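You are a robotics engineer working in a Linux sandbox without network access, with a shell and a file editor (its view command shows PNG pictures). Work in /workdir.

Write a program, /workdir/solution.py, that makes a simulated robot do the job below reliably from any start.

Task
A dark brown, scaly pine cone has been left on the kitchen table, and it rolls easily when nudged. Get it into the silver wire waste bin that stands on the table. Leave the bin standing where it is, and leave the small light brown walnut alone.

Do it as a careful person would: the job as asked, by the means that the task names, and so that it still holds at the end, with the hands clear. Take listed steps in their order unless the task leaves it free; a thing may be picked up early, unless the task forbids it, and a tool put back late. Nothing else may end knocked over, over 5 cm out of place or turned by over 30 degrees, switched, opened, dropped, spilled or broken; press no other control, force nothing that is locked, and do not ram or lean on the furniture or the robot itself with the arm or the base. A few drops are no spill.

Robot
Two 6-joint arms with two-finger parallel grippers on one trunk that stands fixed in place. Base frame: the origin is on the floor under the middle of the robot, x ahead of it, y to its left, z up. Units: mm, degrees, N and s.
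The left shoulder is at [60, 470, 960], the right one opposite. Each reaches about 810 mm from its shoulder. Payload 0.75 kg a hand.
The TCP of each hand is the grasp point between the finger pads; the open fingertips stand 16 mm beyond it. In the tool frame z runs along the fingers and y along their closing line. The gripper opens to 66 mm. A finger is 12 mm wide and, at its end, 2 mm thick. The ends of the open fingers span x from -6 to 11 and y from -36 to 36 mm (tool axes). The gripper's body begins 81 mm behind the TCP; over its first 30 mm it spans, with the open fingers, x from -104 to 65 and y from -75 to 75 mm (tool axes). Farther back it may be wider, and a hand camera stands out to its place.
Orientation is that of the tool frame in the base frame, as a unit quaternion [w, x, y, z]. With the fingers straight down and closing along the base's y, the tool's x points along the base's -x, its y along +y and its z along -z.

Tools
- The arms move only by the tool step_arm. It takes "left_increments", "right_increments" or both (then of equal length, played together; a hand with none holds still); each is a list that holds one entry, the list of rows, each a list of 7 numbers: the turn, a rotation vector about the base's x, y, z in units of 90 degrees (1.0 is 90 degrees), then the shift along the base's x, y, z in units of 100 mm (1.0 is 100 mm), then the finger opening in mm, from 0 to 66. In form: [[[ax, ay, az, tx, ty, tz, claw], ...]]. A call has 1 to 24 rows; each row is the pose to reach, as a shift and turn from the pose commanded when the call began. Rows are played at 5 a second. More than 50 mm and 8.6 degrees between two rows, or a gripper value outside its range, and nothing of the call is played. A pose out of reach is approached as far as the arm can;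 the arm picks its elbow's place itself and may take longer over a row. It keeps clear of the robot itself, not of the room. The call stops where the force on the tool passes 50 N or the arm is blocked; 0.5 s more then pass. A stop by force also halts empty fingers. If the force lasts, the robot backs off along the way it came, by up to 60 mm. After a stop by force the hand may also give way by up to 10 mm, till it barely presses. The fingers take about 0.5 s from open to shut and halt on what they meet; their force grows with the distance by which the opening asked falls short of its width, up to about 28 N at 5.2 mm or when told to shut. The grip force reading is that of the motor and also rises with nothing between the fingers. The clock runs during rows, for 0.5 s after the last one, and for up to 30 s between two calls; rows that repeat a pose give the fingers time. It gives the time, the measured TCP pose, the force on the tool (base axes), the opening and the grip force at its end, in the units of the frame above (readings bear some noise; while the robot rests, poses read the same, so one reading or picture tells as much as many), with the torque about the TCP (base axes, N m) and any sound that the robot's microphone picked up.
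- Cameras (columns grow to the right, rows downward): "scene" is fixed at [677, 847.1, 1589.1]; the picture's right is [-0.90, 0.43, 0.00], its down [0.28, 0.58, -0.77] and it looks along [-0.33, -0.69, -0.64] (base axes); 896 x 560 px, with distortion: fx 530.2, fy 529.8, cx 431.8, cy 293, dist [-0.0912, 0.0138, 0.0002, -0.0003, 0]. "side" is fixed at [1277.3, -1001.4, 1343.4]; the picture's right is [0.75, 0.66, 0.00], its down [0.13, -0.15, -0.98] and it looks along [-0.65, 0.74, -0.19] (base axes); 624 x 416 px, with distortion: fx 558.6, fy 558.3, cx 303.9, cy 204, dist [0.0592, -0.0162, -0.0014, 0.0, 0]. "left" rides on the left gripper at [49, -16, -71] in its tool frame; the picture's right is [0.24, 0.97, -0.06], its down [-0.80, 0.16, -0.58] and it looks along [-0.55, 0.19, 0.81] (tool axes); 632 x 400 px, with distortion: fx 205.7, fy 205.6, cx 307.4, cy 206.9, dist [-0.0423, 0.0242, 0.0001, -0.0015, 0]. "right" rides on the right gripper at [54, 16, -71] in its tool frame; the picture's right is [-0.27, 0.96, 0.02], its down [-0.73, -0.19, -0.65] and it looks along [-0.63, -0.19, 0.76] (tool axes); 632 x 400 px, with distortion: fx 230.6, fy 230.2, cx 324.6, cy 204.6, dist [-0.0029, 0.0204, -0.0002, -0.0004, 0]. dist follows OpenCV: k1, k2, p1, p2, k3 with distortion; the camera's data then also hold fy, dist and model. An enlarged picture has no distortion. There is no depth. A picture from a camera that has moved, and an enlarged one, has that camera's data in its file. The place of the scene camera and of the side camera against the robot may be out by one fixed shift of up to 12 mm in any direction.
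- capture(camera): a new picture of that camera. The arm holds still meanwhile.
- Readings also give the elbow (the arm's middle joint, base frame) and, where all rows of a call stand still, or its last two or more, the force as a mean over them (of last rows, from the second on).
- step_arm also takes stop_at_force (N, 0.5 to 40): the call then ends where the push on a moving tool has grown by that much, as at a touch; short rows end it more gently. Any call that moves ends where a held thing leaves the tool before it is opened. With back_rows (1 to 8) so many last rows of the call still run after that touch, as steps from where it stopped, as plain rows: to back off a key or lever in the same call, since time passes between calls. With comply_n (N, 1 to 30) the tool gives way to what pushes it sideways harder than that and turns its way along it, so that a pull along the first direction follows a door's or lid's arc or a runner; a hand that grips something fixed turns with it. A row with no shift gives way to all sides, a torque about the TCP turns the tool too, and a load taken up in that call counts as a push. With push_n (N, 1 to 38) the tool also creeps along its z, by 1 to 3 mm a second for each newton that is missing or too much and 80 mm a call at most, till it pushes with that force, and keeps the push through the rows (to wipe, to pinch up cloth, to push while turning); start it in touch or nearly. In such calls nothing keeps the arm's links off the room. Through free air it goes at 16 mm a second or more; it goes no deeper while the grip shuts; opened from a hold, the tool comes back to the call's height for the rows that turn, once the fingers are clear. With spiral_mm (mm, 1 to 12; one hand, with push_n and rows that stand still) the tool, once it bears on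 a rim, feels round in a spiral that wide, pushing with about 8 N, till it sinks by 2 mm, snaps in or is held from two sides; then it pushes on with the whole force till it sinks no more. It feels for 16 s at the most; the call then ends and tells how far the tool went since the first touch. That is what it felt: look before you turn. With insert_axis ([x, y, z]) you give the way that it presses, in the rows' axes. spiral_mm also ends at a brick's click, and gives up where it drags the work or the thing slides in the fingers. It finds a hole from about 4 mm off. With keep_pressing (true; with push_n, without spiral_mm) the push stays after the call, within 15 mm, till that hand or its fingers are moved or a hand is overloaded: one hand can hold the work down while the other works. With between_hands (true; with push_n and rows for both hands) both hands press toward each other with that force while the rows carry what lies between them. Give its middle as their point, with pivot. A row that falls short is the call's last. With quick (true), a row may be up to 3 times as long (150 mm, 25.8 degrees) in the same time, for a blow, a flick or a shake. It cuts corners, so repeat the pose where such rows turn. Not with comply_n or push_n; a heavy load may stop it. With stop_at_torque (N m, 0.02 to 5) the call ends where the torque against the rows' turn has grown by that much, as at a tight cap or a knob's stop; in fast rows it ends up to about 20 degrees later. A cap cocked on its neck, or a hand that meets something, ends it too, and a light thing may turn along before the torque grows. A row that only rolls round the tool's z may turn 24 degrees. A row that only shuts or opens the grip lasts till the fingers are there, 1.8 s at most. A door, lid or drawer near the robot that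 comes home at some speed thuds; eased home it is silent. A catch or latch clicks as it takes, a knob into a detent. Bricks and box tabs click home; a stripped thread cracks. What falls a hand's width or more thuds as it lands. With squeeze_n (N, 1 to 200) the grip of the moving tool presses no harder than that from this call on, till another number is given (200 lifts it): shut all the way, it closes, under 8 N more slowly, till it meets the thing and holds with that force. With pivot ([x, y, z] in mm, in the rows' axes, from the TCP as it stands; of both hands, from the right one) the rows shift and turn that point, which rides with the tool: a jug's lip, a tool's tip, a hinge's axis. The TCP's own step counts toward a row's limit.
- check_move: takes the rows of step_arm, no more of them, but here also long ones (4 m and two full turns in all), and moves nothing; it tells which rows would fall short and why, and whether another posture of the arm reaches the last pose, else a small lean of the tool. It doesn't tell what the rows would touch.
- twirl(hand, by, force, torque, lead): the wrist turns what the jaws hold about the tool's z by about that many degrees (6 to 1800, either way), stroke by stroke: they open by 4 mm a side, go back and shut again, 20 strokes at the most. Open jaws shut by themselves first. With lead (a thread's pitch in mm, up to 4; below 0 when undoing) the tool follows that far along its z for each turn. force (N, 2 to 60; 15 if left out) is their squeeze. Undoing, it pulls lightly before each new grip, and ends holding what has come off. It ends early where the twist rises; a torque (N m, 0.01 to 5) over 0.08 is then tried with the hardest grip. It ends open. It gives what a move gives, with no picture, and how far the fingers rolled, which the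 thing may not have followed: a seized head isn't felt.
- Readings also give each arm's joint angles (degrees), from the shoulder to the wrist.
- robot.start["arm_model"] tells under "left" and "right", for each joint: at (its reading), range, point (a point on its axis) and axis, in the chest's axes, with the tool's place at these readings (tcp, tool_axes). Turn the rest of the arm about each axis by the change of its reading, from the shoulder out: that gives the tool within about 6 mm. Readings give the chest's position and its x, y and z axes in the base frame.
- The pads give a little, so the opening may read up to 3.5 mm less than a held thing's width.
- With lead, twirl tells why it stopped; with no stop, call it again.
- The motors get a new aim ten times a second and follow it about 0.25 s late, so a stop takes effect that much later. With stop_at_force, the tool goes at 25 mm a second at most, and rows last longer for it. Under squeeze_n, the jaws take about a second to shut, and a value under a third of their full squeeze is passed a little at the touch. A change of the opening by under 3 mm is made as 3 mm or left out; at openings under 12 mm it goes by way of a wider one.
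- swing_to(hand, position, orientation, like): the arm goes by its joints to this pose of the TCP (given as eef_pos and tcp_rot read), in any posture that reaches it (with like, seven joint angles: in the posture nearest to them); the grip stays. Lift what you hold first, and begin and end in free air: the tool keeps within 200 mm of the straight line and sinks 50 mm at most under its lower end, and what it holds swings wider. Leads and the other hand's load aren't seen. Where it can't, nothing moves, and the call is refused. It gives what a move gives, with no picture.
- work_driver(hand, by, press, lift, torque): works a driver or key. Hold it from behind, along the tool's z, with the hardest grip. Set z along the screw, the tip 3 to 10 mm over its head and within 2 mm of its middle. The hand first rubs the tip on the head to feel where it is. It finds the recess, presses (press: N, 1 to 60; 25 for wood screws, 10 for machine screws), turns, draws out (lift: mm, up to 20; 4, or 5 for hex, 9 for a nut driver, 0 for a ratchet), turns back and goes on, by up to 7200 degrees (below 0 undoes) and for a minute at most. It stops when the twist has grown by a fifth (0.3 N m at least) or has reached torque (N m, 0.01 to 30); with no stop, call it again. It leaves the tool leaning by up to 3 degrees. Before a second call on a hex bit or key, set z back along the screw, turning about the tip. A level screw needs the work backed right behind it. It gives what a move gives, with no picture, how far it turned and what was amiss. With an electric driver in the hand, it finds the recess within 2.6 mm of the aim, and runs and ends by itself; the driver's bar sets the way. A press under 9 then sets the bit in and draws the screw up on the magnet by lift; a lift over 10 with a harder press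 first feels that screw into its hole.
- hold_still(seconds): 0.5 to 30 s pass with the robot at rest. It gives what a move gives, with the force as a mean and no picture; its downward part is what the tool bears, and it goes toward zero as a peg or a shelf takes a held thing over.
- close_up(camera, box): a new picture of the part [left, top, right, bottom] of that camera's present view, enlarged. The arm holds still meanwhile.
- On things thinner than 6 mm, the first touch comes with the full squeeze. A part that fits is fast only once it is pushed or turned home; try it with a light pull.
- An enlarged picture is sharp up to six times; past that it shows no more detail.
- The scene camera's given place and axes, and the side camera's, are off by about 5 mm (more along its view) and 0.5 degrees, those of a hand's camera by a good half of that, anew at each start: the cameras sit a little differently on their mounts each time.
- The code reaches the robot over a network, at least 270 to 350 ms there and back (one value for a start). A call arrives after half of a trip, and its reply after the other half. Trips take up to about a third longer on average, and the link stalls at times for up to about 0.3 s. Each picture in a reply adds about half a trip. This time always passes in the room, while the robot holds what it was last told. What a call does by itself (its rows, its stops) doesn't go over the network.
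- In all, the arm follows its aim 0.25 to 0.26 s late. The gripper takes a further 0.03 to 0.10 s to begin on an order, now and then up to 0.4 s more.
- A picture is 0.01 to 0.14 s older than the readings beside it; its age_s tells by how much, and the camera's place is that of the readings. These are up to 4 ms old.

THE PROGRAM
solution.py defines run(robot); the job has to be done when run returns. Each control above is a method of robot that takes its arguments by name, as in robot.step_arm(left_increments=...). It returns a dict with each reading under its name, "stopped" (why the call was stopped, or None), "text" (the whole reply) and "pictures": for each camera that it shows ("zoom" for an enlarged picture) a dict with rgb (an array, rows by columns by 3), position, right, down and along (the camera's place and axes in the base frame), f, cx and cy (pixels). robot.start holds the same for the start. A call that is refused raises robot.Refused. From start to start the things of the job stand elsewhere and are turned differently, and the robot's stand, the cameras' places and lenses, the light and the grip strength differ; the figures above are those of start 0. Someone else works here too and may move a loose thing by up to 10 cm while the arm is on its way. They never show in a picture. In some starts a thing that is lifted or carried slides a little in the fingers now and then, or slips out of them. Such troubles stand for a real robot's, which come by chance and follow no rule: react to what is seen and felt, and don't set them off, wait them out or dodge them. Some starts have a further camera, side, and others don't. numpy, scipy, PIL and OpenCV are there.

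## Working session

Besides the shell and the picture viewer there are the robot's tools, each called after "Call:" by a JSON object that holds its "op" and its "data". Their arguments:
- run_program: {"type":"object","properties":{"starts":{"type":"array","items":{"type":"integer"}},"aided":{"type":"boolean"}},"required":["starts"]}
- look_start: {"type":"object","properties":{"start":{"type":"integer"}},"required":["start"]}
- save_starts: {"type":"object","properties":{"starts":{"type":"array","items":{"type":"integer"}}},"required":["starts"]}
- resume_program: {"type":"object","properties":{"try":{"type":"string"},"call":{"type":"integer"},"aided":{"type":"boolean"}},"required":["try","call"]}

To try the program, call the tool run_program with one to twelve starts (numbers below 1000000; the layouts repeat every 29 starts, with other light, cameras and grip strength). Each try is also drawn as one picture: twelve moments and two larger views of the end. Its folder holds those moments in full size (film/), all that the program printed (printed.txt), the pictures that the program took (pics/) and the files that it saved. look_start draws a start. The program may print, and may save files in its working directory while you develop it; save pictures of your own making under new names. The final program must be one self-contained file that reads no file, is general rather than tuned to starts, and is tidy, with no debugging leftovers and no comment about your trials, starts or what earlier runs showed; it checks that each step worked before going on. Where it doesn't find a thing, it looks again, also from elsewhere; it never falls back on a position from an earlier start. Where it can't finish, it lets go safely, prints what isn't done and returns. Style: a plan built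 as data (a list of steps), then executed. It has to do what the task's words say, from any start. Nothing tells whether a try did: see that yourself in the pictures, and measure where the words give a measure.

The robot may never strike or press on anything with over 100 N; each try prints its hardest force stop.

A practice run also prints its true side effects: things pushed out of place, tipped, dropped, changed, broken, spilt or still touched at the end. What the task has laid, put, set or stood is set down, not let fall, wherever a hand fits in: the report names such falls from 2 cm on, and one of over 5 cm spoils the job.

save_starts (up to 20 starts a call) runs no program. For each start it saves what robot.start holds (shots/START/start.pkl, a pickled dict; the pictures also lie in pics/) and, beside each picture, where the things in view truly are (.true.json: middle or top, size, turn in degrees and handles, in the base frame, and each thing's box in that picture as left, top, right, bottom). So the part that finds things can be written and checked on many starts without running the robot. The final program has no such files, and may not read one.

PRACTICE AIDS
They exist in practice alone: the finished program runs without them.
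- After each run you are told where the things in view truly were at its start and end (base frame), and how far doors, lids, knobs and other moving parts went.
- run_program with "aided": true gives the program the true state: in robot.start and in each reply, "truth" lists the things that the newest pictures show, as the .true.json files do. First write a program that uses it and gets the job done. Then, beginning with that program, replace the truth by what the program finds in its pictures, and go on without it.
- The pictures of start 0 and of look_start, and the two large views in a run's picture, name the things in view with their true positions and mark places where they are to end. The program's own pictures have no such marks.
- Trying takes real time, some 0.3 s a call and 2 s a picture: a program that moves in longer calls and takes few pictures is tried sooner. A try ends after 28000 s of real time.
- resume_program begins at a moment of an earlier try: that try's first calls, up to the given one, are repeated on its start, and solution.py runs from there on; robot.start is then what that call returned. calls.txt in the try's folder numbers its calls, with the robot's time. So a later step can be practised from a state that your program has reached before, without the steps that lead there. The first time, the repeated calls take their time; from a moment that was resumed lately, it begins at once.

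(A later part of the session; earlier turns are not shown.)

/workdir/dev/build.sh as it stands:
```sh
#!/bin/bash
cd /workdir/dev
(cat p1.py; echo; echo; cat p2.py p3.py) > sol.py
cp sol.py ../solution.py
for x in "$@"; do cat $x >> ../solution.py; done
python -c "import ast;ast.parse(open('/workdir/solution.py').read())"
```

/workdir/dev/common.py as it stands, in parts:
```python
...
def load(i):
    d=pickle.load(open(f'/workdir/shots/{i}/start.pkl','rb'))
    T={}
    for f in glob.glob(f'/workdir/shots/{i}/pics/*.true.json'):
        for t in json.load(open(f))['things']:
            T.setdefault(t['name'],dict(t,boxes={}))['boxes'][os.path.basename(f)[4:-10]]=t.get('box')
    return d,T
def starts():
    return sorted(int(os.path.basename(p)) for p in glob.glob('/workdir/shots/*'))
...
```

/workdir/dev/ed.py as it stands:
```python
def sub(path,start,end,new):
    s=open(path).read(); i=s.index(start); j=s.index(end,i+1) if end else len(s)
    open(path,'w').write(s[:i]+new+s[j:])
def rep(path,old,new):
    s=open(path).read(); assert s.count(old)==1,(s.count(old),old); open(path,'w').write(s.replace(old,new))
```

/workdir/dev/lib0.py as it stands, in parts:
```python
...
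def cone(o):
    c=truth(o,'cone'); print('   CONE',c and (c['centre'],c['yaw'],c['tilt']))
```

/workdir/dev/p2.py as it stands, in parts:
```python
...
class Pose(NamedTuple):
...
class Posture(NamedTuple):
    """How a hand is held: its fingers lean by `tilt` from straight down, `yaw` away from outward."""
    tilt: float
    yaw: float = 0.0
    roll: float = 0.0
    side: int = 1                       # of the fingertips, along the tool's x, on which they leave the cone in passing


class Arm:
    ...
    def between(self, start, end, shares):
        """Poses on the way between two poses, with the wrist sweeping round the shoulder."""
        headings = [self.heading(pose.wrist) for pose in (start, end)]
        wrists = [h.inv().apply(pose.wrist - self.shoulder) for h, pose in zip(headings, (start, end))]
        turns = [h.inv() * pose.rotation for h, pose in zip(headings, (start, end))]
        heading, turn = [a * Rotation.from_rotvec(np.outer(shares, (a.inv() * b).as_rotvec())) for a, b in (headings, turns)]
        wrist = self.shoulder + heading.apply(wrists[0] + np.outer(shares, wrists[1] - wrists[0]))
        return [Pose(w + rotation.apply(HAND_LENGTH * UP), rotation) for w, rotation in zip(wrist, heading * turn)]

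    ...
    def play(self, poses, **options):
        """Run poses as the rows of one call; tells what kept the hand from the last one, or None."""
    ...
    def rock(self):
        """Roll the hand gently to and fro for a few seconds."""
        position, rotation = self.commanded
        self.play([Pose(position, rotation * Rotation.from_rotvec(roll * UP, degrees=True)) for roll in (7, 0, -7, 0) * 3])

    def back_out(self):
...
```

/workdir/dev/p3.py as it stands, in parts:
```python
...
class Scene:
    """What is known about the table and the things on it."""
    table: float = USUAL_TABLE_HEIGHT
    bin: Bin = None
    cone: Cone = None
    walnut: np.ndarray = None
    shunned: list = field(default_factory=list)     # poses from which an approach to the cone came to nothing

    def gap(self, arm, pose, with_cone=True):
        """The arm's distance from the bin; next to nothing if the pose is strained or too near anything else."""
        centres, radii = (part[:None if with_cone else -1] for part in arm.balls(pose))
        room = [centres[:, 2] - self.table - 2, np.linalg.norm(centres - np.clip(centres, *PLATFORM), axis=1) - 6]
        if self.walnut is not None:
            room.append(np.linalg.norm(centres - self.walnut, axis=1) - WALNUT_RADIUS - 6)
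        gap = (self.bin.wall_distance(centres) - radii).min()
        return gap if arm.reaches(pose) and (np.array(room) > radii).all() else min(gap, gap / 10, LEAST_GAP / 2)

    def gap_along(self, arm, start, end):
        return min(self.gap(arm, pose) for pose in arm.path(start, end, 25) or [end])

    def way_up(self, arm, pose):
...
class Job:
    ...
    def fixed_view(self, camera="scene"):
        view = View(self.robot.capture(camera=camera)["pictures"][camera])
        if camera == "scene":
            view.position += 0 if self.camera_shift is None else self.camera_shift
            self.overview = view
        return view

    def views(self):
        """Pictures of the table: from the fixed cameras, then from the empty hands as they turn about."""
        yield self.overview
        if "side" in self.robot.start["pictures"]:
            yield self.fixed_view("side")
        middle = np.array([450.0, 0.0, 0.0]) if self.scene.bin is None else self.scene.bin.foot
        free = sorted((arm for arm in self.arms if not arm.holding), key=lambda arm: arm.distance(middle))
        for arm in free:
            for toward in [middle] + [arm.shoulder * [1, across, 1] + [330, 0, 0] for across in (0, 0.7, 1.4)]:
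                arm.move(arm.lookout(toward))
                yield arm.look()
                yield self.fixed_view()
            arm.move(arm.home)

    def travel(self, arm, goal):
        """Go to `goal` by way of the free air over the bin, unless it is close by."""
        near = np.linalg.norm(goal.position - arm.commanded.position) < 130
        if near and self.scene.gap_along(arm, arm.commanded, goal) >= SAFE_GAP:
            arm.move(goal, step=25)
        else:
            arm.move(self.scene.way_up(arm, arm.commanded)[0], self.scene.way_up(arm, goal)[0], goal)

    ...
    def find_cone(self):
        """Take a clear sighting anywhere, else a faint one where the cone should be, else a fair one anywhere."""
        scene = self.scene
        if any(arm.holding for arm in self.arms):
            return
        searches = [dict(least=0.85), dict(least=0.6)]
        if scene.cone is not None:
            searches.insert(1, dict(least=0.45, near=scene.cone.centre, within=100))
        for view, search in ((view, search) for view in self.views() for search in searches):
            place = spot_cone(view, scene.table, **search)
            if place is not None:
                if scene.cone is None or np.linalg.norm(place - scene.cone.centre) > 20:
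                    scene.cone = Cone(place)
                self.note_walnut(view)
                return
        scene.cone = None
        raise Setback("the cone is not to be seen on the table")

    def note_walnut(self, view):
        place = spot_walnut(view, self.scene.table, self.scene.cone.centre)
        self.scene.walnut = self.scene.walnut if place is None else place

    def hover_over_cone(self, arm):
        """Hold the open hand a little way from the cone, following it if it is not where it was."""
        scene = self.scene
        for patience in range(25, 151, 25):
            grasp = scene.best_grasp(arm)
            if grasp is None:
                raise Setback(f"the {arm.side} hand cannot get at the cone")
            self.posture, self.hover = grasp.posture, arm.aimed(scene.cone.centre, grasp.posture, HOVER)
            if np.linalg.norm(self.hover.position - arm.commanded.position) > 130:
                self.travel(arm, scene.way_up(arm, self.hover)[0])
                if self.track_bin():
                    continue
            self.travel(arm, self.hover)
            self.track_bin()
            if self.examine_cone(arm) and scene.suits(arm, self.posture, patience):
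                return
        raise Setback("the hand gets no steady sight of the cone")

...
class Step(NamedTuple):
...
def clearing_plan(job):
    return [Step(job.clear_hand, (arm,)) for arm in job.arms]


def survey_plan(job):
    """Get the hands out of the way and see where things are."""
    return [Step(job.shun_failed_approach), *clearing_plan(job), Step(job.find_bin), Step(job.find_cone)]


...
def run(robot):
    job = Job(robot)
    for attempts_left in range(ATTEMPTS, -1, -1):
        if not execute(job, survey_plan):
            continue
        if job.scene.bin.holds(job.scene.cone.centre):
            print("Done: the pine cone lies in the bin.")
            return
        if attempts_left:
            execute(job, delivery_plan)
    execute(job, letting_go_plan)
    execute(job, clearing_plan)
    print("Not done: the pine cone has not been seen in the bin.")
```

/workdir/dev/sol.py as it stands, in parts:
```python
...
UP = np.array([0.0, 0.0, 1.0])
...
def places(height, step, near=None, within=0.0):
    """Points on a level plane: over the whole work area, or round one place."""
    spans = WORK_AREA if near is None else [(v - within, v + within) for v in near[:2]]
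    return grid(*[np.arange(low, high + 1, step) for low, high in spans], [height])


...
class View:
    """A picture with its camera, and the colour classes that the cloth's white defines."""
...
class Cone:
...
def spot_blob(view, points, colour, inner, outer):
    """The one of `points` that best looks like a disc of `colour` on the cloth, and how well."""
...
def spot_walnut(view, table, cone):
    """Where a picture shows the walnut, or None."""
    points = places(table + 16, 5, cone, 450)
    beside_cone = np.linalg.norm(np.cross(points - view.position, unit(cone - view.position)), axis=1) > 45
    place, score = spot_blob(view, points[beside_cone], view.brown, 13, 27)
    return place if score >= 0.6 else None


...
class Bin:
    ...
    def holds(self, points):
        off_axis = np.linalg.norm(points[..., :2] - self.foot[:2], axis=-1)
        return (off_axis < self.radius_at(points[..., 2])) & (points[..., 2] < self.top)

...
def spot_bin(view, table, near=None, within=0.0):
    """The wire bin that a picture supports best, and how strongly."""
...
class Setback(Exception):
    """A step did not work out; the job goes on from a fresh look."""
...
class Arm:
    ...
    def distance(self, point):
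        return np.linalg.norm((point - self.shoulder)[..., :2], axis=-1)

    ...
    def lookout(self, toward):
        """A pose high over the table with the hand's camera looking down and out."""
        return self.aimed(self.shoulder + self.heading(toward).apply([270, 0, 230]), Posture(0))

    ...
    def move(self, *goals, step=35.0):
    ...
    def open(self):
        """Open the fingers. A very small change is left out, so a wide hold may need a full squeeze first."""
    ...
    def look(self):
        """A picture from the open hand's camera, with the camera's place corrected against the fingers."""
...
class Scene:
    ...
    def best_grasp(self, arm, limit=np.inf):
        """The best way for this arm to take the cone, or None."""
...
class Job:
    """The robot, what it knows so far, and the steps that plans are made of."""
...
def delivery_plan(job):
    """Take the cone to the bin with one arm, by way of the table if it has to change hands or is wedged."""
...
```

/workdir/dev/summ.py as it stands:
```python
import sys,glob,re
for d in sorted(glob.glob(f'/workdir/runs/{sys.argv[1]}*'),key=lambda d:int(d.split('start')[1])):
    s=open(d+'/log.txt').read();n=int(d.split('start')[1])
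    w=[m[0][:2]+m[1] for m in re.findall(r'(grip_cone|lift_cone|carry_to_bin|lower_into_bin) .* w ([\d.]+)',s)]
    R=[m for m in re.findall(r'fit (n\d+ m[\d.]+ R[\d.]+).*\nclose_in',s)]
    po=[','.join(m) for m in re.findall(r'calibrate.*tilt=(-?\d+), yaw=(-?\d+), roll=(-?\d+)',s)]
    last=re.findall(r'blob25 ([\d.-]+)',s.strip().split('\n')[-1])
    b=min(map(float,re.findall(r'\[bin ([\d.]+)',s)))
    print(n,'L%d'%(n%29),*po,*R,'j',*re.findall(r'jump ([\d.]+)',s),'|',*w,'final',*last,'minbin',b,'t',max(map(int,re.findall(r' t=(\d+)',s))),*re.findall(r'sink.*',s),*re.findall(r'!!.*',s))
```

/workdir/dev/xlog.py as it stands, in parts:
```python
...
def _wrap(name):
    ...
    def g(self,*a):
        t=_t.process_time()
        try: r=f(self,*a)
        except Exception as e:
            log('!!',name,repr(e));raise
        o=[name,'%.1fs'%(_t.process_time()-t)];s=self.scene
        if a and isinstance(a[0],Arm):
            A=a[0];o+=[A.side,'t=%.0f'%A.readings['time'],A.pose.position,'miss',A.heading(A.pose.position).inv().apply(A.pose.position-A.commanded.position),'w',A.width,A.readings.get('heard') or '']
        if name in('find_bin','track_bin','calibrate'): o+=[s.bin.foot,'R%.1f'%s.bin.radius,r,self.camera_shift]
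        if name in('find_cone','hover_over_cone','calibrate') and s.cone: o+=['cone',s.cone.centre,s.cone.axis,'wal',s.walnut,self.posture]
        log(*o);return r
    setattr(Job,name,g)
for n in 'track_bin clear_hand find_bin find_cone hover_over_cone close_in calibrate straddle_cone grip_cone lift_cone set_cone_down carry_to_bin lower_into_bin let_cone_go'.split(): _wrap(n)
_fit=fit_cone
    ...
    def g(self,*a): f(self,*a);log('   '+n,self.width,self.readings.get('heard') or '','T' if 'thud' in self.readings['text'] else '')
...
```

View /workdir/dev/v.png

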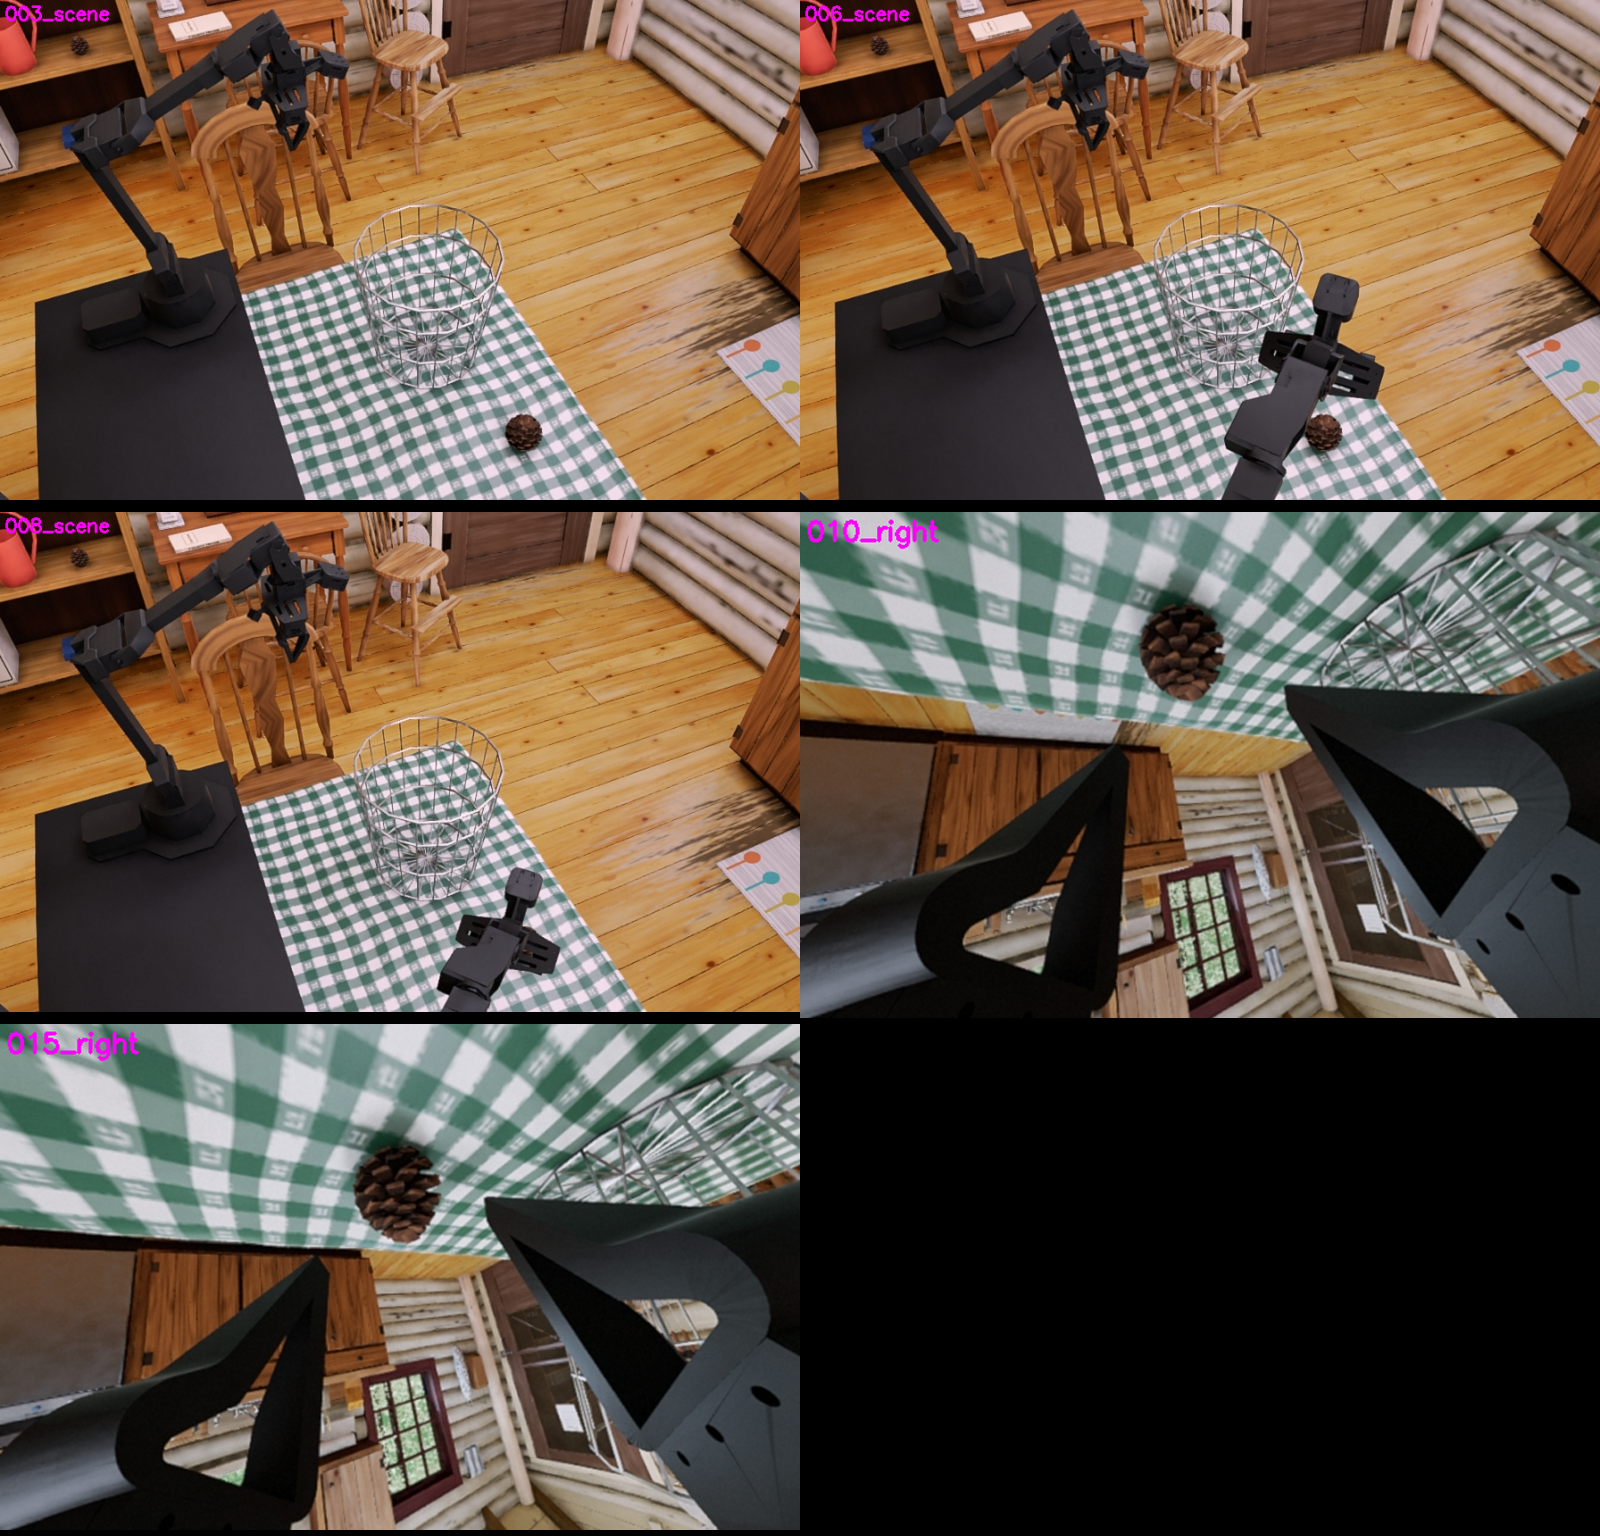

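```bash
cd /workdir/dev; python - <<'E'
from ed import *
sub('p3.py','    def views(self):','    def travel','''    def views(self):
        """Pictures of the table: from the fixed cameras, then from the empty hands as they turn about."""
        yield self.overview
        if "side" in self.robot.start["pictures"]:
            yield self.fixed_view("side")
        middle = np.array([450.0, 0.0, 0.0]) if self.scene.cone is None else self.scene.cone.centre
        free = sorted((arm for arm in self.arms if not arm.holding), key=lambda arm: arm.distance(middle))
        for arm in free:
            for toward in [middle] + [arm.shoulder * [1, across, 1] + [330, 0, 0] for across in (0.7, 0, 1.4)]:
                arm.move(arm.lookout(toward))
                yield arm.look()
                yield self.fixed_view()
            arm.move(arm.home)

''')
sub('p3.py','                self.note_walnut(view)\n                return','    def hover_over_cone','''                return
        scene.cone = None
        raise Setback("the cone is not to be seen on the table")

    def find_walnut(self):
        """The walnut only has to be kept clear of, so the job goes on even if no picture shows it."""
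        for view in self.views():
            self.note_walnut(view)
            if self.scene.walnut is not None or self.scene.cone_in_bin:
                return

    def note_walnut(self, view):
        """Keep the walnut's last place where a picture does not show it, unless the cone now lies there."""
        scene = self.scene
        place = spot_walnut(view, scene.table, scene.cone.centre)
        if place is not None or scene.walnut is None or np.linalg.norm(scene.walnut - scene.cone.centre) < 40:
            scene.walnut = place

''')
rep('p3.py','''came to nothing

''','''came to nothing

    @property
    def cone_in_bin(self):
        return self.bin.holds(self.cone.centre)

''')
rep('p3.py','job.scene.bin.holds(job.scene.cone.centre)','job.scene.cone_in_bin')
rep('p3.py','''    return [Step(job.shun_failed_approach), *clearing_plan(job), Step(job.find_bin), Step(job.find_cone)]
''','''    searches = [Step(job.find_bin), Step(job.find_cone), Step(job.find_walnut)]
    return [Step(job.shun_failed_approach)] + clearing_plan(job) + searches
''')
rep('xlog.py',"find_bin find_cone hover","find_bin find_cone find_walnut hover")
rep('xlog.py',"('find_cone','hover_over_cone'","('find_walnut','find_cone','hover_over_cone'")
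rep('summ.py',"s.strip().split('\\n')[-1]","[l for l in s.split('\\n') if 'find_cone' in l][-1]")
rep('summ.py',"*re.findall(r'sink.*',s)","*['RELAY' for _ in re.findall(r'sink.*',s)],*re.findall('rock',s),*re.findall('CUT',s),*['NOWAL' for _ in re.findall('calibrate.*wal None',s)],*['UNCAL' for _ in re.findall('calibrate.*None None',s)]")
E
./build.sh xlog.py; awk 'length>120{print FILENAME": "FNR": "length}' p1.py p2.py p3.py; python -m pyflakes sol.py 2>&1 | head; cat t_scene.py
```

```text
p2.py: 135: 125
p2.py: 217: 123
python3.13: No module named pyflakes
import sys,time
from common import *
from p1 import *
cam=sys.argv[1]
sel=[int(a) for a in sys.argv[2:]] or starts()
for i in sel:
    d,T=load(i)
    if cam not in d['pictures']: continue
    v=View(d['pictures'][cam]);t=time.time()
    c=T['pine cone'];b=T['wire waste basket'];z=c['foot_top_z'][0]
    P=places(782,6);p,s=spot_blob(v,P,v.dark_brown,25,48)
    _,s2=spot_blob(v,P[np.linalg.norm(P-c['centre'],axis=1)>90],v.dark_brown,25,48)
    w=spot_walnut(v,750,p) if p is not None else None
    B,sb=spot_bin(v,z)
    print(i,'cone',(p-c['centre'])[:2].round(),'%.2f %.2f'%(s,s2),'bin',(B.foot-b['centre'])[:2].round(),'%.3f %.2f'%(B.radius/b['size'][0],sb),'w',w if w is None else (w-p)[:2].round(),'%.1fs'%(time.time()-t))
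```

Call:
{"op": "save_starts", "data": {"starts": [5000,5001,5002,5003,5004,5005,5006,5007,5008,5009,5010,5011,5012,5013,5014,5015,5016,5017,5018,5019]}}

```text
shots/5000: start.pkl, pics/000_scene.true.json, pics/000_right.true.json, pics/000_left.true.json, pics/000_side.true.json
shots/5001: start.pkl, pics/000_scene.true.json, pics/000_right.true.json, pics/000_left.true.json, pics/000_side.true.json
shots/5002: start.pkl, pics/000_scene.true.json, pics/000_right.true.json, pics/000_left.true.json, pics/000_side.true.json
shots/5003: start.pkl, pics/000_scene.true.json, pics/000_right.true.json, pics/000_left.true.json, pics/000_side.true.json
shots/5004: start.pkl, pics/000_scene.true.json, pics/000_right.true.json, pics/000_left.true.json, pics/000_side.true.json
shots/5005: start.pkl, pics/000_scene.true.json, pics/000_right.true.json, pics/000_left.true.json, pics/000_side.true.json
shots/5006: start.pkl, pics/000_scene.true.json, pics/000_right.true.json, pics/000_left.true.json, pics/000_side.true.json
shots/5007: start.pkl, pics/000_scene.true.json, pics/000_right.true.json, pics/000_left.true.json, pics/000_side.true.json
shots/5008: start.pkl, pics/000_scene.true.json, pics/000_right.true.json, pics/000_left.true.json, pics/000_side.true.json
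shots/5009: start.pkl, pics/000_scene.true.json, pics/000_right.true.json, pics/000_left.true.json, pics/000_side.true.json
shots/5010: start.pkl, pics/000_scene.true.json, pics/000_right.true.json, pics/000_left.true.json, pics/000_side.true.json
shots/5011: start.pkl, pics/000_scene.true.json, pics/000_right.true.json, pics/000_left.true.json, pics/000_side.true.json
shots/5012: start.pkl, pics/000_scene.true.json, pics/000_right.true.json, pics/000_left.true.json, pics/000_side.true.json
shots/5013: start.pkl, pics/000_scene.true.json, pics/000_right.true.json, pics/000_left.true.json, pics/000_side.true.json
shots/5014: start.pkl, pics/000_scene.true.json, pics/000_right.true.json, pics/000_left.true.json, pics/000_side.true.json
shots/5015: start.pkl, pics/000_scene.true.json, pics/000_right.true.json, pics/000_left.true.json, pics/000_side.true.json
shots/5016: start.pkl, pics/000_scene.true.json, pics/000_right.true.json, pics/000_left.true.json, pics/000_side.true.json
shots/5017: start.pkl, pics/000_scene.true.json, pics/000_right.true.json, pics/000_left.true.json, pics/000_side.true.json
shots/5018: start.pkl, pics/000_scene.true.json, pics/000_right.true.json, pics/000_left.true.json, pics/000_side.true.json
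shots/5019: start.pkl, pics/000_scene.true.json, pics/000_right.true.json, pics/000_left.true.json, pics/000_side.true.json
```

Call:
{"op": "save_starts", "data": {"starts": [5020,5021,5022,5023,5024,5025,5026,5027,5028,5029,5030,5031,5032,5033,5034,5035,5036,5037,5038,5039]}}

```text
shots/5020: start.pkl, pics/000_scene.true.json, pics/000_right.true.json, pics/000_left.true.json, pics/000_side.true.json
shots/5021: start.pkl, pics/000_scene.true.json, pics/000_right.true.json, pics/000_left.true.json, pics/000_side.true.json
shots/5022: start.pkl, pics/000_scene.true.json, pics/000_right.true.json, pics/000_left.true.json, pics/000_side.true.json
shots/5023: start.pkl, pics/000_scene.true.json, pics/000_right.true.json, pics/000_left.true.json, pics/000_side.true.json
shots/5024: start.pkl, pics/000_scene.true.json, pics/000_right.true.json, pics/000_left.true.json, pics/000_side.true.json
shots/5025: start.pkl, pics/000_scene.true.json, pics/000_right.true.json, pics/000_left.true.json, pics/000_side.true.json
shots/5026: start.pkl, pics/000_scene.true.json, pics/000_right.true.json, pics/000_left.true.json, pics/000_side.true.json
shots/5027: start.pkl, pics/000_scene.true.json, pics/000_right.true.json, pics/000_left.true.json, pics/000_side.true.json
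shots/5028: start.pkl, pics/000_scene.true.json, pics/000_right.true.json, pics/000_left.true.json, pics/000_side.true.json
shots/5029: start.pkl, pics/000_scene.true.json, pics/000_right.true.json, pics/000_left.true.json, pics/000_side.true.json
shots/5030: start.pkl, pics/000_scene.true.json, pics/000_right.true.json, pics/000_left.true.json, pics/000_side.true.json
shots/5031: start.pkl, pics/000_scene.true.json, pics/000_right.true.json, pics/000_left.true.json, pics/000_side.true.json
shots/5032: start.pkl, pics/000_scene.true.json, pics/000_right.true.json, pics/000_left.true.json, pics/000_side.true.json
shots/5033: start.pkl, pics/000_scene.true.json, pics/000_right.true.json, pics/000_left.true.json, pics/000_side.true.json
shots/5034: start.pkl, pics/000_scene.true.json, pics/000_right.true.json, pics/000_left.true.json, pics/000_side.true.json
shots/5035: start.pkl, pics/000_scene.true.json, pics/000_right.true.json, pics/000_left.true.json, pics/000_side.true.json
shots/5036: start.pkl, pics/000_scene.true.json, pics/000_right.true.json, pics/000_left.true.json, pics/000_side.true.json
shots/5037: start.pkl, pics/000_scene.true.json, pics/000_right.true.json, pics/000_left.true.json, pics/000_side.true.json
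shots/5038: start.pkl, pics/000_scene.true.json, pics/000_right.true.json, pics/000_left.true.json, pics/000_side.true.json
shots/5039: start.pkl, pics/000_scene.true.json, pics/000_right.true.json, pics/000_left.true.json, pics/000_side.true.json
```

Call:
{"op": "save_starts", "data": {"starts": [5040,5041,5042,5043,5044,5045,5046,5047,5048,5049,5050,5051,5052,5053,5054,5055,5056,5057,5058,5059]}}

```text
shots/5040: start.pkl, pics/000_scene.true.json, pics/000_right.true.json, pics/000_left.true.json, pics/000_side.true.json
shots/5041: start.pkl, pics/000_scene.true.json, pics/000_right.true.json, pics/000_left.true.json, pics/000_side.true.json
shots/5042: start.pkl, pics/000_scene.true.json, pics/000_right.true.json, pics/000_left.true.json, pics/000_side.true.json
shots/5043: start.pkl, pics/000_scene.true.json, pics/000_right.true.json, pics/000_left.true.json, pics/000_side.true.json
shots/5044: start.pkl, pics/000_scene.true.json, pics/000_right.true.json, pics/000_left.true.json, pics/000_side.true.json
shots/5045: start.pkl, pics/000_scene.true.json, pics/000_right.true.json, pics/000_left.true.json, pics/000_side.true.json
shots/5046: start.pkl, pics/000_scene.true.json, pics/000_right.true.json, pics/000_left.true.json, pics/000_side.true.json
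shots/5047: start.pkl, pics/000_scene.true.json, pics/000_right.true.json, pics/000_left.true.json, pics/000_side.true.json
shots/5048: start.pkl, pics/000_scene.true.json, pics/000_right.true.json, pics/000_left.true.json, pics/000_side.true.json
shots/5049: start.pkl, pics/000_scene.true.json, pics/000_right.true.json, pics/000_left.true.json, pics/000_side.true.json
shots/5050: start.pkl, pics/000_scene.true.json, pics/000_right.true.json, pics/000_left.true.json, pics/000_side.true.json
shots/5051: start.pkl, pics/000_scene.true.json, pics/000_right.true.json, pics/000_left.true.json, pics/000_side.true.json
shots/5052: start.pkl, pics/000_scene.true.json, pics/000_right.true.json, pics/000_left.true.json, pics/000_side.true.json
shots/5053: start.pkl, pics/000_scene.true.json, pics/000_right.true.json, pics/000_left.true.json, pics/000_side.true.json
shots/5054: start.pkl, pics/000_scene.true.json, pics/000_right.true.json, pics/000_left.true.json, pics/000_side.true.json
shots/5055: start.pkl, pics/000_scene.true.json, pics/000_right.true.json, pics/000_left.true.json, pics/000_side.true.json
shots/5056: start.pkl, pics/000_scene.true.json, pics/000_right.true.json, pics/000_left.true.json, pics/000_side.true.json
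shots/5057: start.pkl, pics/000_scene.true.json, pics/000_right.true.json, pics/000_left.true.json, pics/000_side.true.json
shots/5058: start.pkl, pics/000_scene.true.json, pics/000_right.true.json, pics/000_left.true.json, pics/000_side.true.json
shots/5059: start.pkl, pics/000_scene.true.json, pics/000_right.true.json, pics/000_left.true.json, pics/000_side.true.json
```

Call:
{"op": "save_starts", "data": {"starts": [5060,5061,5062,5063,5064,5065,5066,5067,5068,5069,5070,5071,5072,5073,5074,5075,5076,5077,5078,5079]}}

```text
shots/5060: start.pkl, pics/000_scene.true.json, pics/000_right.true.json, pics/000_left.true.json, pics/000_side.true.json
shots/5061: start.pkl, pics/000_scene.true.json, pics/000_right.true.json, pics/000_left.true.json, pics/000_side.true.json
shots/5062: start.pkl, pics/000_scene.true.json, pics/000_right.true.json, pics/000_left.true.json, pics/000_side.true.json
shots/5063: start.pkl, pics/000_scene.true.json, pics/000_right.true.json, pics/000_left.true.json, pics/000_side.true.json
shots/5064: start.pkl, pics/000_scene.true.json, pics/000_right.true.json, pics/000_left.true.json, pics/000_side.true.json
shots/5065: start.pkl, pics/000_scene.true.json, pics/000_right.true.json, pics/000_left.true.json, pics/000_side.true.json
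shots/5066: start.pkl, pics/000_scene.true.json, pics/000_right.true.json, pics/000_left.true.json, pics/000_side.true.json
shots/5067: start.pkl, pics/000_scene.true.json, pics/000_right.true.json, pics/000_left.true.json, pics/000_side.true.json
shots/5068: start.pkl, pics/000_scene.true.json, pics/000_right.true.json, pics/000_left.true.json, pics/000_side.true.json
shots/5069: start.pkl, pics/000_scene.true.json, pics/000_right.true.json, pics/000_left.true.json, pics/000_side.true.json
shots/5070: start.pkl, pics/000_scene.true.json, pics/000_right.true.json, pics/000_left.true.json, pics/000_side.true.json
shots/5071: start.pkl, pics/000_scene.true.json, pics/000_right.true.json, pics/000_left.true.json, pics/000_side.true.json
shots/5072: start.pkl, pics/000_scene.true.json, pics/000_right.true.json, pics/000_left.true.json, pics/000_side.true.json
shots/5073: start.pkl, pics/000_scene.true.json, pics/000_right.true.json, pics/000_left.true.json, pics/000_side.true.json
shots/5074: start.pkl, pics/000_scene.true.json, pics/000_right.true.json, pics/000_left.true.json, pics/000_side.true.json
shots/5075: start.pkl, pics/000_scene.true.json, pics/000_right.true.json, pics/000_left.true.json, pics/000_side.true.json
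shots/5076: start.pkl, pics/000_scene.true.json, pics/000_right.true.json, pics/000_left.true.json, pics/000_side.true.json
shots/5077: start.pkl, pics/000_scene.true.json, pics/000_right.true.json, pics/000_left.true.json, pics/000_side.true.json
shots/5078: start.pkl, pics/000_scene.true.json, pics/000_right.true.json, pics/000_left.true.json, pics/000_side.true.json
shots/5079: start.pkl, pics/000_scene.true.json, pics/000_right.true.json, pics/000_left.true.json, pics/000_side.true.json
```

```bash
cd /workdir/dev; cat > t_all.py <<'E'
import sys,time
from common import *
from sol import *
from multiprocessing import Pool
class Rb: pass
def one(i):
    d,T=load(i);v=View(d['pictures']['scene'])
    c=T['pine cone'];b=T['wire waste basket'];z=c['foot_top_z'][0]
    P=places(782,6);p,s=spot_blob(v,P,v.dark_brown,25,48)
    _,s2=spot_blob(v,P[np.linalg.norm(P-c['centre'],axis=1)>90],v.dark_brown,25,48)
    w=spot_walnut(v,750,p) if p is not None else None
    B,sb=spot_bin(v,750.)
    r=Rb();r.start=d;job=Job(r);S=job.scene;S.bin=B;S.cone=Cone(p);S.walnut=w
    try: pl=delivery_plan(job);g=S.best_grasp(pl[2].arguments[0]);o=(round(g.cost),*g.posture)
    except Setback as e: o=(999,str(e))
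    return i,(p-c['centre'])[:2],s,s2,(B.foot-b['centre'])[:2],B.radius/b['size'][0],sb,B.top-b['foot_top_z'][1],w is not None,o
if __name__=='__main__':
  with Pool(2) as p: R=p.map(one,[i for i in starts() if i>=int(sys.argv[1])])
  pickle.dump(R,open('all.pkl','wb'))
  for r in R:
    i,ec,s,s2,eb,rr,sb,et,w,o=r
    if np.linalg.norm(ec)>22 or s<0.9 or s2>0.45 or np.linalg.norm(eb)>25 or sb<0.15 or abs(et)>14 or o[0]>90: print(i,'L%d'%(i%29),ec.round(),'%.2f %.2f'%(s,s2),eb.round(),'%.3f %.2f top%+d'%(rr,sb,et),w,o)
  print(len(R),'walnut',sum(r[8] for r in R),[r[0] for r in R if not r[8]],'min bin',min(r[6] for r in R))
E
OMP_NUM_THREADS=1 python t_all.py 5000
```

```text
5009 L21 [28. -5.] 1.00 0.26 [23. -9.] 0.489 0.22 top+0 True (0, 0, 0, 0, -1)
5015 L27 [-21.   7.] 1.00 0.37 [-20.  10.] 0.501 0.22 top-8 True (58, 35, 0, 0, 1)
5021 L4 [1. 1.] 1.00 0.15 [ 1. -6.] 0.487 0.22 top-3 False (100, 10, 0, 45, -1)
5028 L11 [-18.  -2.] 0.98 0.17 [-28. -13.] 0.495 0.11 top-13 True (15, 15, 0, 0, 1)
5040 L23 [ 29. -10.] 1.00 0.19 [ 27. -15.] 0.486 0.21 top+0 True (10, 10, 0, 0, -1)
5042 L25 [-7. -3.] 1.00 0.45 [-5. -4.] 0.495 0.20 top-11 True (30, 30, 0, 0, 1)
5043 L26 [-21. -10.] 1.00 0.24 [-22. -12.] 0.491 0.15 top-1 True (0, 0, 0, 0, -1)
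5046 L0 [27.  1.] 1.00 0.21 [16. -6.] 0.488 0.21 top-6 True (25, 25, 0, 0, 1)
5061 L15 [-27.   6.] 0.97 0.25 [-29.  13.] 0.501 0.20 top-9 True (10, 10, 0, 0, -1)
5065 L19 [ 0. -1.] 0.89 0.32 [1. 5.] 0.498 0.23 top-6 False (0, 0, 0, 0, -1)
5077 L2 [-10.  -2.] 0.89 0.28 [-7. -1.] 0.487 0.26 top+0 True (5, 5, 0, 0, -1)
5078 L3 [-19.  17.] 1.00 0.17 [-14.  17.] 0.500 0.20 top-2 False (0, 0, 0, 0, -1)
5079 L4 [-3. -0.] 1.00 0.15 [-5. -2.] 0.495 0.25 top+0 False (91, 10, 0, 45, -1)
80 walnut 63 [5006, 5012, 5021, 5026, 5041, 5044, 5045, 5049, 5051, 5056, 5058, 5063, 5065, 5067, 5074, 5078, 5079] min bin 0.11143057081434461
```

```bash
cd /workdir/dev; python - <<'E'
from ed import *
rep('p2.py','''        heading, turn = [a * Rotation.from_rotvec(np.outer(shares, (a.inv() * b).as_rotvec())) for a, b in (headings, turns)]
''','''        heading, turn = [a * Rotation.from_rotvec(np.outer(shares, (a.inv() * b).as_rotvec()))
                         for a, b in (headings, turns)]
''')
rep('p2.py','''        self.play([Pose(position, rotation * Rotation.from_rotvec(roll * UP, degrees=True)) for roll in (7, 0, -7, 0) * 3])
''','''        rolls = [Rotation.from_rotvec(angle * UP, degrees=True) for angle in (7, 0, -7, 0) * 3]
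        self.play([Pose(position, rotation * roll) for roll in rolls])
''')
rep('p2.py','''    side: int = 1                       # of the fingertips, along the tool's x, on which they leave the cone in passing
''','''    side: int = 1                       # the fingertips pass the cone with it toward the tool's +x (1) or -x (-1)
''')
E
./build.sh xlog.py
```

```text
(no output)
```

Call:
{"op": "run_program", "data": {"starts": [5021]}}

```text
start 5021: the program ran to its end; ended at 94 s after 51 calls; force stops 0; side effects: none; picture: runs/037_start5021/film.png
truly, at the start (base frame, mm): pine cone middle [332.0, -61.0, 784.0], turned 8.0 degrees; wire waste basket middle [376.0, 147.0, 885.0], turned 75.0 degrees
truly, at the end (base frame, mm): pine cone middle [431.0, 138.0, 778.0], turned 29.0 degrees; wire waste basket middle [376.0, 147.0, 885.0], turned 75.0 degrees
Done: the pine cone lies in the bin.
```

Call:
{"op": "run_program", "data": {"starts": [5009,5015,5028,5040,5046,5061,5065,5078,5079,5006,5012,5026]}}

```text
start 5009: the program ran to its end; ended at 83 s after 41 calls; force stops 0; side effects: none; picture: runs/038_start5009/film.png
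truly, at the start (base frame, mm): pine cone middle [363.0, -191.0, 778.0], turned 133.0 degrees; wire waste basket middle [464.0, 89.0, 880.0], turned -15.0 degrees; walnut middle [337.0, -331.0, 759.0], turned -2.0 degrees
truly, at the end (base frame, mm): pine cone middle [403.0, 99.0, 775.0], turned 23.0 degrees; wire waste basket middle [464.0, 90.0, 880.0], turned -15.0 degrees; walnut middle [337.0, -331.0, 759.0], turned -2.0 degrees
Done: the pine cone lies in the bin.

start 5015: the program ran to its end; ended at 106 s after 56 calls; force stops 0; side effects: none; picture: runs/038_start5015/film.png
truly, at the start (base frame, mm): pine cone middle [528.0, -61.0, 794.0], turned -124.0 degrees; wire waste basket middle [593.0, 237.0, 897.0], turned -79.0 degrees
truly, at the end (base frame, mm): pine cone middle [563.0, 185.0, 794.0], turned -20.0 degrees; wire waste basket middle [593.0, 237.0, 897.0], turned -79.0 degrees
Done: the pine cone lies in the bin.

start 5028: the program ran to its end; ended at 98 s after 52 calls; force stops 0; side effects: none; picture: runs/038_start5028/film.png
truly, at the start (base frame, mm): pine cone middle [644.0, -722.0, 796.0], turned 79.0 degrees; wire waste basket middle [370.0, -845.0, 897.0], turned 114.0 degrees
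truly, at the end (base frame, mm): pine cone middle [377.0, -832.0, 793.0], turned 15.0 degrees; wire waste basket middle [370.0, -846.0, 897.0], turned 114.0 degrees
Done: the pine cone lies in the bin.

start 5040: the program ran to its end; ended at 125 s after 71 calls; force stops 0; side effects: none; picture: runs/038_start5040/film.png
truly, at the start (base frame, mm): pine cone middle [256.0, -74.0, 780.0], turned 29.0 degrees; wire waste basket middle [440.0, 181.0, 876.0], turned 170.0 degrees
truly, at the end (base frame, mm): pine cone middle [466.0, 231.0, 774.0], turned -104.0 degrees; wire waste basket middle [441.0, 181.0, 876.0], turned 170.0 degrees
Done: the pine cone lies in the bin.

start 5046: the program ran to its end; ended at 83 s after 39 calls; force stops 0; side effects: none; picture: runs/038_start5046/film.png
truly, at the start (base frame, mm): pine cone middle [318.0, -115.0, 784.0], turned -110.0 degrees; wire waste basket middle [543.0, 330.0, 889.0], turned 165.0 degrees
truly, at the end (base frame, mm): pine cone middle [546.0, 291.0, 781.0], turned -117.0 degrees; wire waste basket middle [544.0, 330.0, 889.0], turned 165.0 degrees
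Done: the pine cone lies in the bin.

start 5061: the program ran to its end; ended at 93 s after 48 calls; force stops 0; side effects: none; picture: runs/038_start5061/film.png
truly, at the start (base frame, mm): pine cone middle [587.0, 134.0, 797.0], turned 34.0 degrees; wire waste basket middle [779.0, 465.0, 904.0], turned -10.0 degrees
truly, at the end (base frame, mm): pine cone middle [725.0, 459.0, 790.0], turned 95.0 degrees; wire waste basket middle [779.0, 465.0, 904.0], turned -10.0 degrees
Done: the pine cone lies in the bin.

start 5065: the program ran to its end; ended at 92 s after 48 calls; force stops 0; side effects: none; picture: runs/038_start5065/film.png
truly, at the start (base frame, mm): pine cone middle [291.0, -329.0, 789.0], turned -54.0 degrees; wire waste basket middle [425.0, 133.0, 895.0], turned 78.0 degrees
truly, at the end (base frame, mm): pine cone middle [428.0, 131.0, 785.0], turned -36.0 degrees; wire waste basket middle [425.0, 133.0, 895.0], turned 77.0 degrees; walnut middle [378.0, -411.0, 771.0], turned 1.0 degrees
Done: the pine cone lies in the bin.

start 5078: the program ran to its end; ended at 78 s after 40 calls; force stops 0; side effects: none; picture: runs/038_start5078/film.png
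truly, at the start (base frame, mm): pine cone middle [334.0, -218.0, 788.0], turned 108.0 degrees; wire waste basket middle [601.0, 79.0, 881.0], turned 30.0 degrees
truly, at the end (base frame, mm): pine cone middle [628.0, 115.0, 783.0], turned 174.0 degrees; wire waste basket middle [600.0, 77.0, 881.0], turned 30.0 degrees
Done: the pine cone lies in the bin.

start 5079: the program ran to its end; ended at 94 s after 52 calls; force stops 0; side effects: none; picture: runs/038_start5079/film.png
truly, at the start (base frame, mm): pine cone middle [332.0, -61.0, 784.0], turned 8.0 degrees; wire waste basket middle [376.0, 147.0, 885.0], turned 75.0 degrees
truly, at the end (base frame, mm): pine cone middle [436.0, 133.0, 778.0], turned 23.0 degrees; wire waste basket middle [376.0, 147.0, 885.0], turned 75.0 degrees
Done: the pine cone lies in the bin.

start 5006: the program ran to its end; ended at 79 s after 41 calls; force stops 0; side effects: none; picture: runs/038_start5006/film.png
truly, at the start (base frame, mm): pine cone middle [416.0, 11.0, 784.0], turned -157.0 degrees; wire waste basket middle [461.0, 273.0, 872.0], turned -31.0 degrees
truly, at the end (base frame, mm): pine cone middle [432.0, 282.0, 776.0], turned -111.0 degrees; wire waste basket middle [461.0, 273.0, 872.0], turned -31.0 degrees
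Done: the pine cone lies in the bin.

start 5012: the program ran to its end; ended at 82 s after 44 calls; force stops 0; side effects: none; picture: runs/038_start5012/film.png
truly, at the start (base frame, mm): pine cone middle [493.0, -197.0, 781.0], turned -141.0 degrees; wire waste basket middle [566.0, 37.0, 889.0], turned 55.0 degrees
truly, at the end (base frame, mm): pine cone middle [545.0, 36.0, 777.0], turned 0.0 degrees; wire waste basket middle [566.0, 38.0, 889.0], turned 55.0 degrees
Done: the pine cone lies in the bin.

start 5026: the program ran to its end; ended at 82 s after 42 calls; force stops 0; side effects: none; picture: runs/038_start5026/film.png
truly, at the start (base frame, mm): pine cone middle [423.0, -176.0, 793.0], turned -166.0 degrees; wire waste basket middle [422.0, 198.0, 890.0], turned 48.0 degrees; walnut middle [440.0, -371.0, 774.0], turned 1.0 degrees
truly, at the end (base frame, mm): pine cone middle [380.0, 150.0, 797.0], turned -136.0 degrees; wire waste basket middle [421.0, 196.0, 890.0], turned 48.0 degrees; walnut middle [440.0, -370.0, 774.0], turned 1.0 degrees
Done: the pine cone lies in the bin.
```

```bash
cd /workdir/dev; python summ.py 037; python summ.py 038; grep -m1 find_walnut ../runs/03[78]*/log.txt | cut -c1-260
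```

```text
5021 L4 10,0,45 n48 m0.38 R31.9 j 7.0 2.6 1.4 | gr60.1 li60.1 ca60.1 lo60.1 final 0.55 0.53 minbin 0.216 t 93
5006 L18 5,0,0 n48 m0.43 R32.1 j 2.2 0.3 1.4 | gr60.1 li60.1 ca60.1 lo60.1 final 0.86 minbin 0.189 t 79
5009 L21 0,0,0 n48 m0.29 R32.9 j 10.0 1.7 1.0 | gr62.3 li61.9 ca61.9 lo61.9 final 0.66 0.68 minbin 0.202 t 82
5012 L24 10,0,0 n48 m0.49 R30.8 j 8.4 2.4 0.4 | gr59.6 li59.6 ca59.6 lo59.6 final 0.76 0.76 minbin 0.184 t 81
5015 L27 45,0,0 n21 m0.46 R29.8 j 10.4 1.8 0.3 | gr56.0 li56.0 ca56.0 lo56.0 final 0.66 0.68 minbin 0.199 t 106
5026 L9 0,0,0 n48 m0.43 R29.0 j 5.5 1.4 0.4 | gr50.5 li50.5 ca50.5 lo50.5 final 0.51 0.49 minbin 0.19 t 81
5028 L11 25,0,0 n48 m0.36 R32.8 j 14.7 2.4 0.8 | gr62.8 li62.8 ca62.8 lo62.8 final 0.47 0.46 minbin 0.076 t 98
5040 L23 5,0,75 n45 m0.48 R33.1 j 10.9 2.0 0.4 | gr60.9 li60.9 ca60.9 lo60.9 final 0.81 0.78 minbin 0.201 t 125
5046 L0 25,0,0 n48 m0.41 R31.6 j 7.6 2.4 0.5 | gr62.0 li62.0 ca62.0 lo62.0 final 0.80 0.82 minbin 0.179 t 82
5061 L15 20,0,0 n48 m0.40 R30.5 j 14.7 1.8 0.3 | gr53.5 li53.5 ca53.5 lo53.5 final 0.82 0.81 minbin 0.191 t 93
5065 L19 0,0,0 n48 m0.41 R29.2 j 9.8 2.3 1.0 | gr58.0 li58.0 ca58.0 lo58.0 final 0.75 0.75 minbin 0.223 t 91
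5078 L3 0,0,0 n48 m0.39 R31.5 j 3.3 1.2 0.9 | gr56.8 li56.4 ca55.8 lo55.8 final 0.64 0.63 minbin 0.181 t 77
5079 L4 10,0,45 n48 m0.48 R31.8 j 5.4 1.7 0.2 | gr59.8 li59.8 ca59.8 lo59.8 final 0.69 0.74 minbin 0.226 t 94
../runs/037_start5021/log.txt: [blob13 0.05]  [blob13 0.99] find_walnut 0.0s cone [333. -60. 782.] [0. 0. 1.] wal [ 418. -190.  766.] None
../runs/038_start5006/log.txt: [blob13 0.10]  [blob13 0.92] find_walnut 0.1s cone [429.   6. 782.] [0. 0. 1.] wal [ 494. -189.  766.] None
../runs/038_start5009/log.txt: [blob13 1.00] find_walnut 0.0s cone [ 391.2 -195.6  782. ] [0. 0. 1.] wal [ 363.7 -335.6  766. ] None
../runs/038_start5012/log.txt: [blob13 0.16]  [blob13 1.00] find_walnut 0.0s cone [ 492. -207.  782.] [0. 0. 1.] wal [ 467.  -359.5  766. ] None
../runs/038_start5015/log.txt: [blob13 1.00] find_walnut 0.0s cone [507. -54. 782.] [0. 0. 1.] wal [ 604.5 -206.5  766. ] None
../runs/038_start5026/log.txt: [blob13 0.42]  [blob13 0.64] find_walnut 0.0s cone [ 420. -174.  782.] [0. 0. 1.] wal [ 432.5 -379.   766. ] None
../runs/038_start5028/log.txt: [blob13 0.95] find_walnut 0.0s cone [ 624. -726.  782.] [0. 0. 1.] wal [ 766.5 -591.   766. ] None
../runs/038_start5040/log.txt: [blob13 0.99] find_walnut 0.0s cone [285. -84. 782.] [0. 0. 1.] wal [ 430. -179.  766.] None
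../runs/038_start5046/log.txt: [blob13 1.00] find_walnut 0.0s cone [ 345. -114.  782.] [0. 0. 1.] wal [ 465. -119.  766.] None
../runs/038_start5061/log.txt: [blob13 0.99] find_walnut 0.0s cone [561. 141. 782.] [0. 0. 1.] wal [638.5 -44.  766. ] None
../runs/038_start5065/log.txt: [blob13 0.42]  [blob13 0.20]  [blob13 1.00] find_walnut 0.1s cone [ 294. -330.  782.] [0. 0. 1.] wal [ 397.3 -448.3  766. ] None
../runs/038_start5078/log.txt: [blob13 0.13]  [blob13 0.79] find_walnut 0.1s cone [ 315. -201.  782.] [0. 0. 1.] wal [ 515.  -333.5  766. ] None
../runs/038_start5079/log.txt: [blob13 0.06]  [blob13 0.08]  [blob13 0.97] find_walnut 0.2s cone [328.8 -61.2 782. ] [0. 0. 1.] wal [ 381.3 -176.2  766. ] None
```

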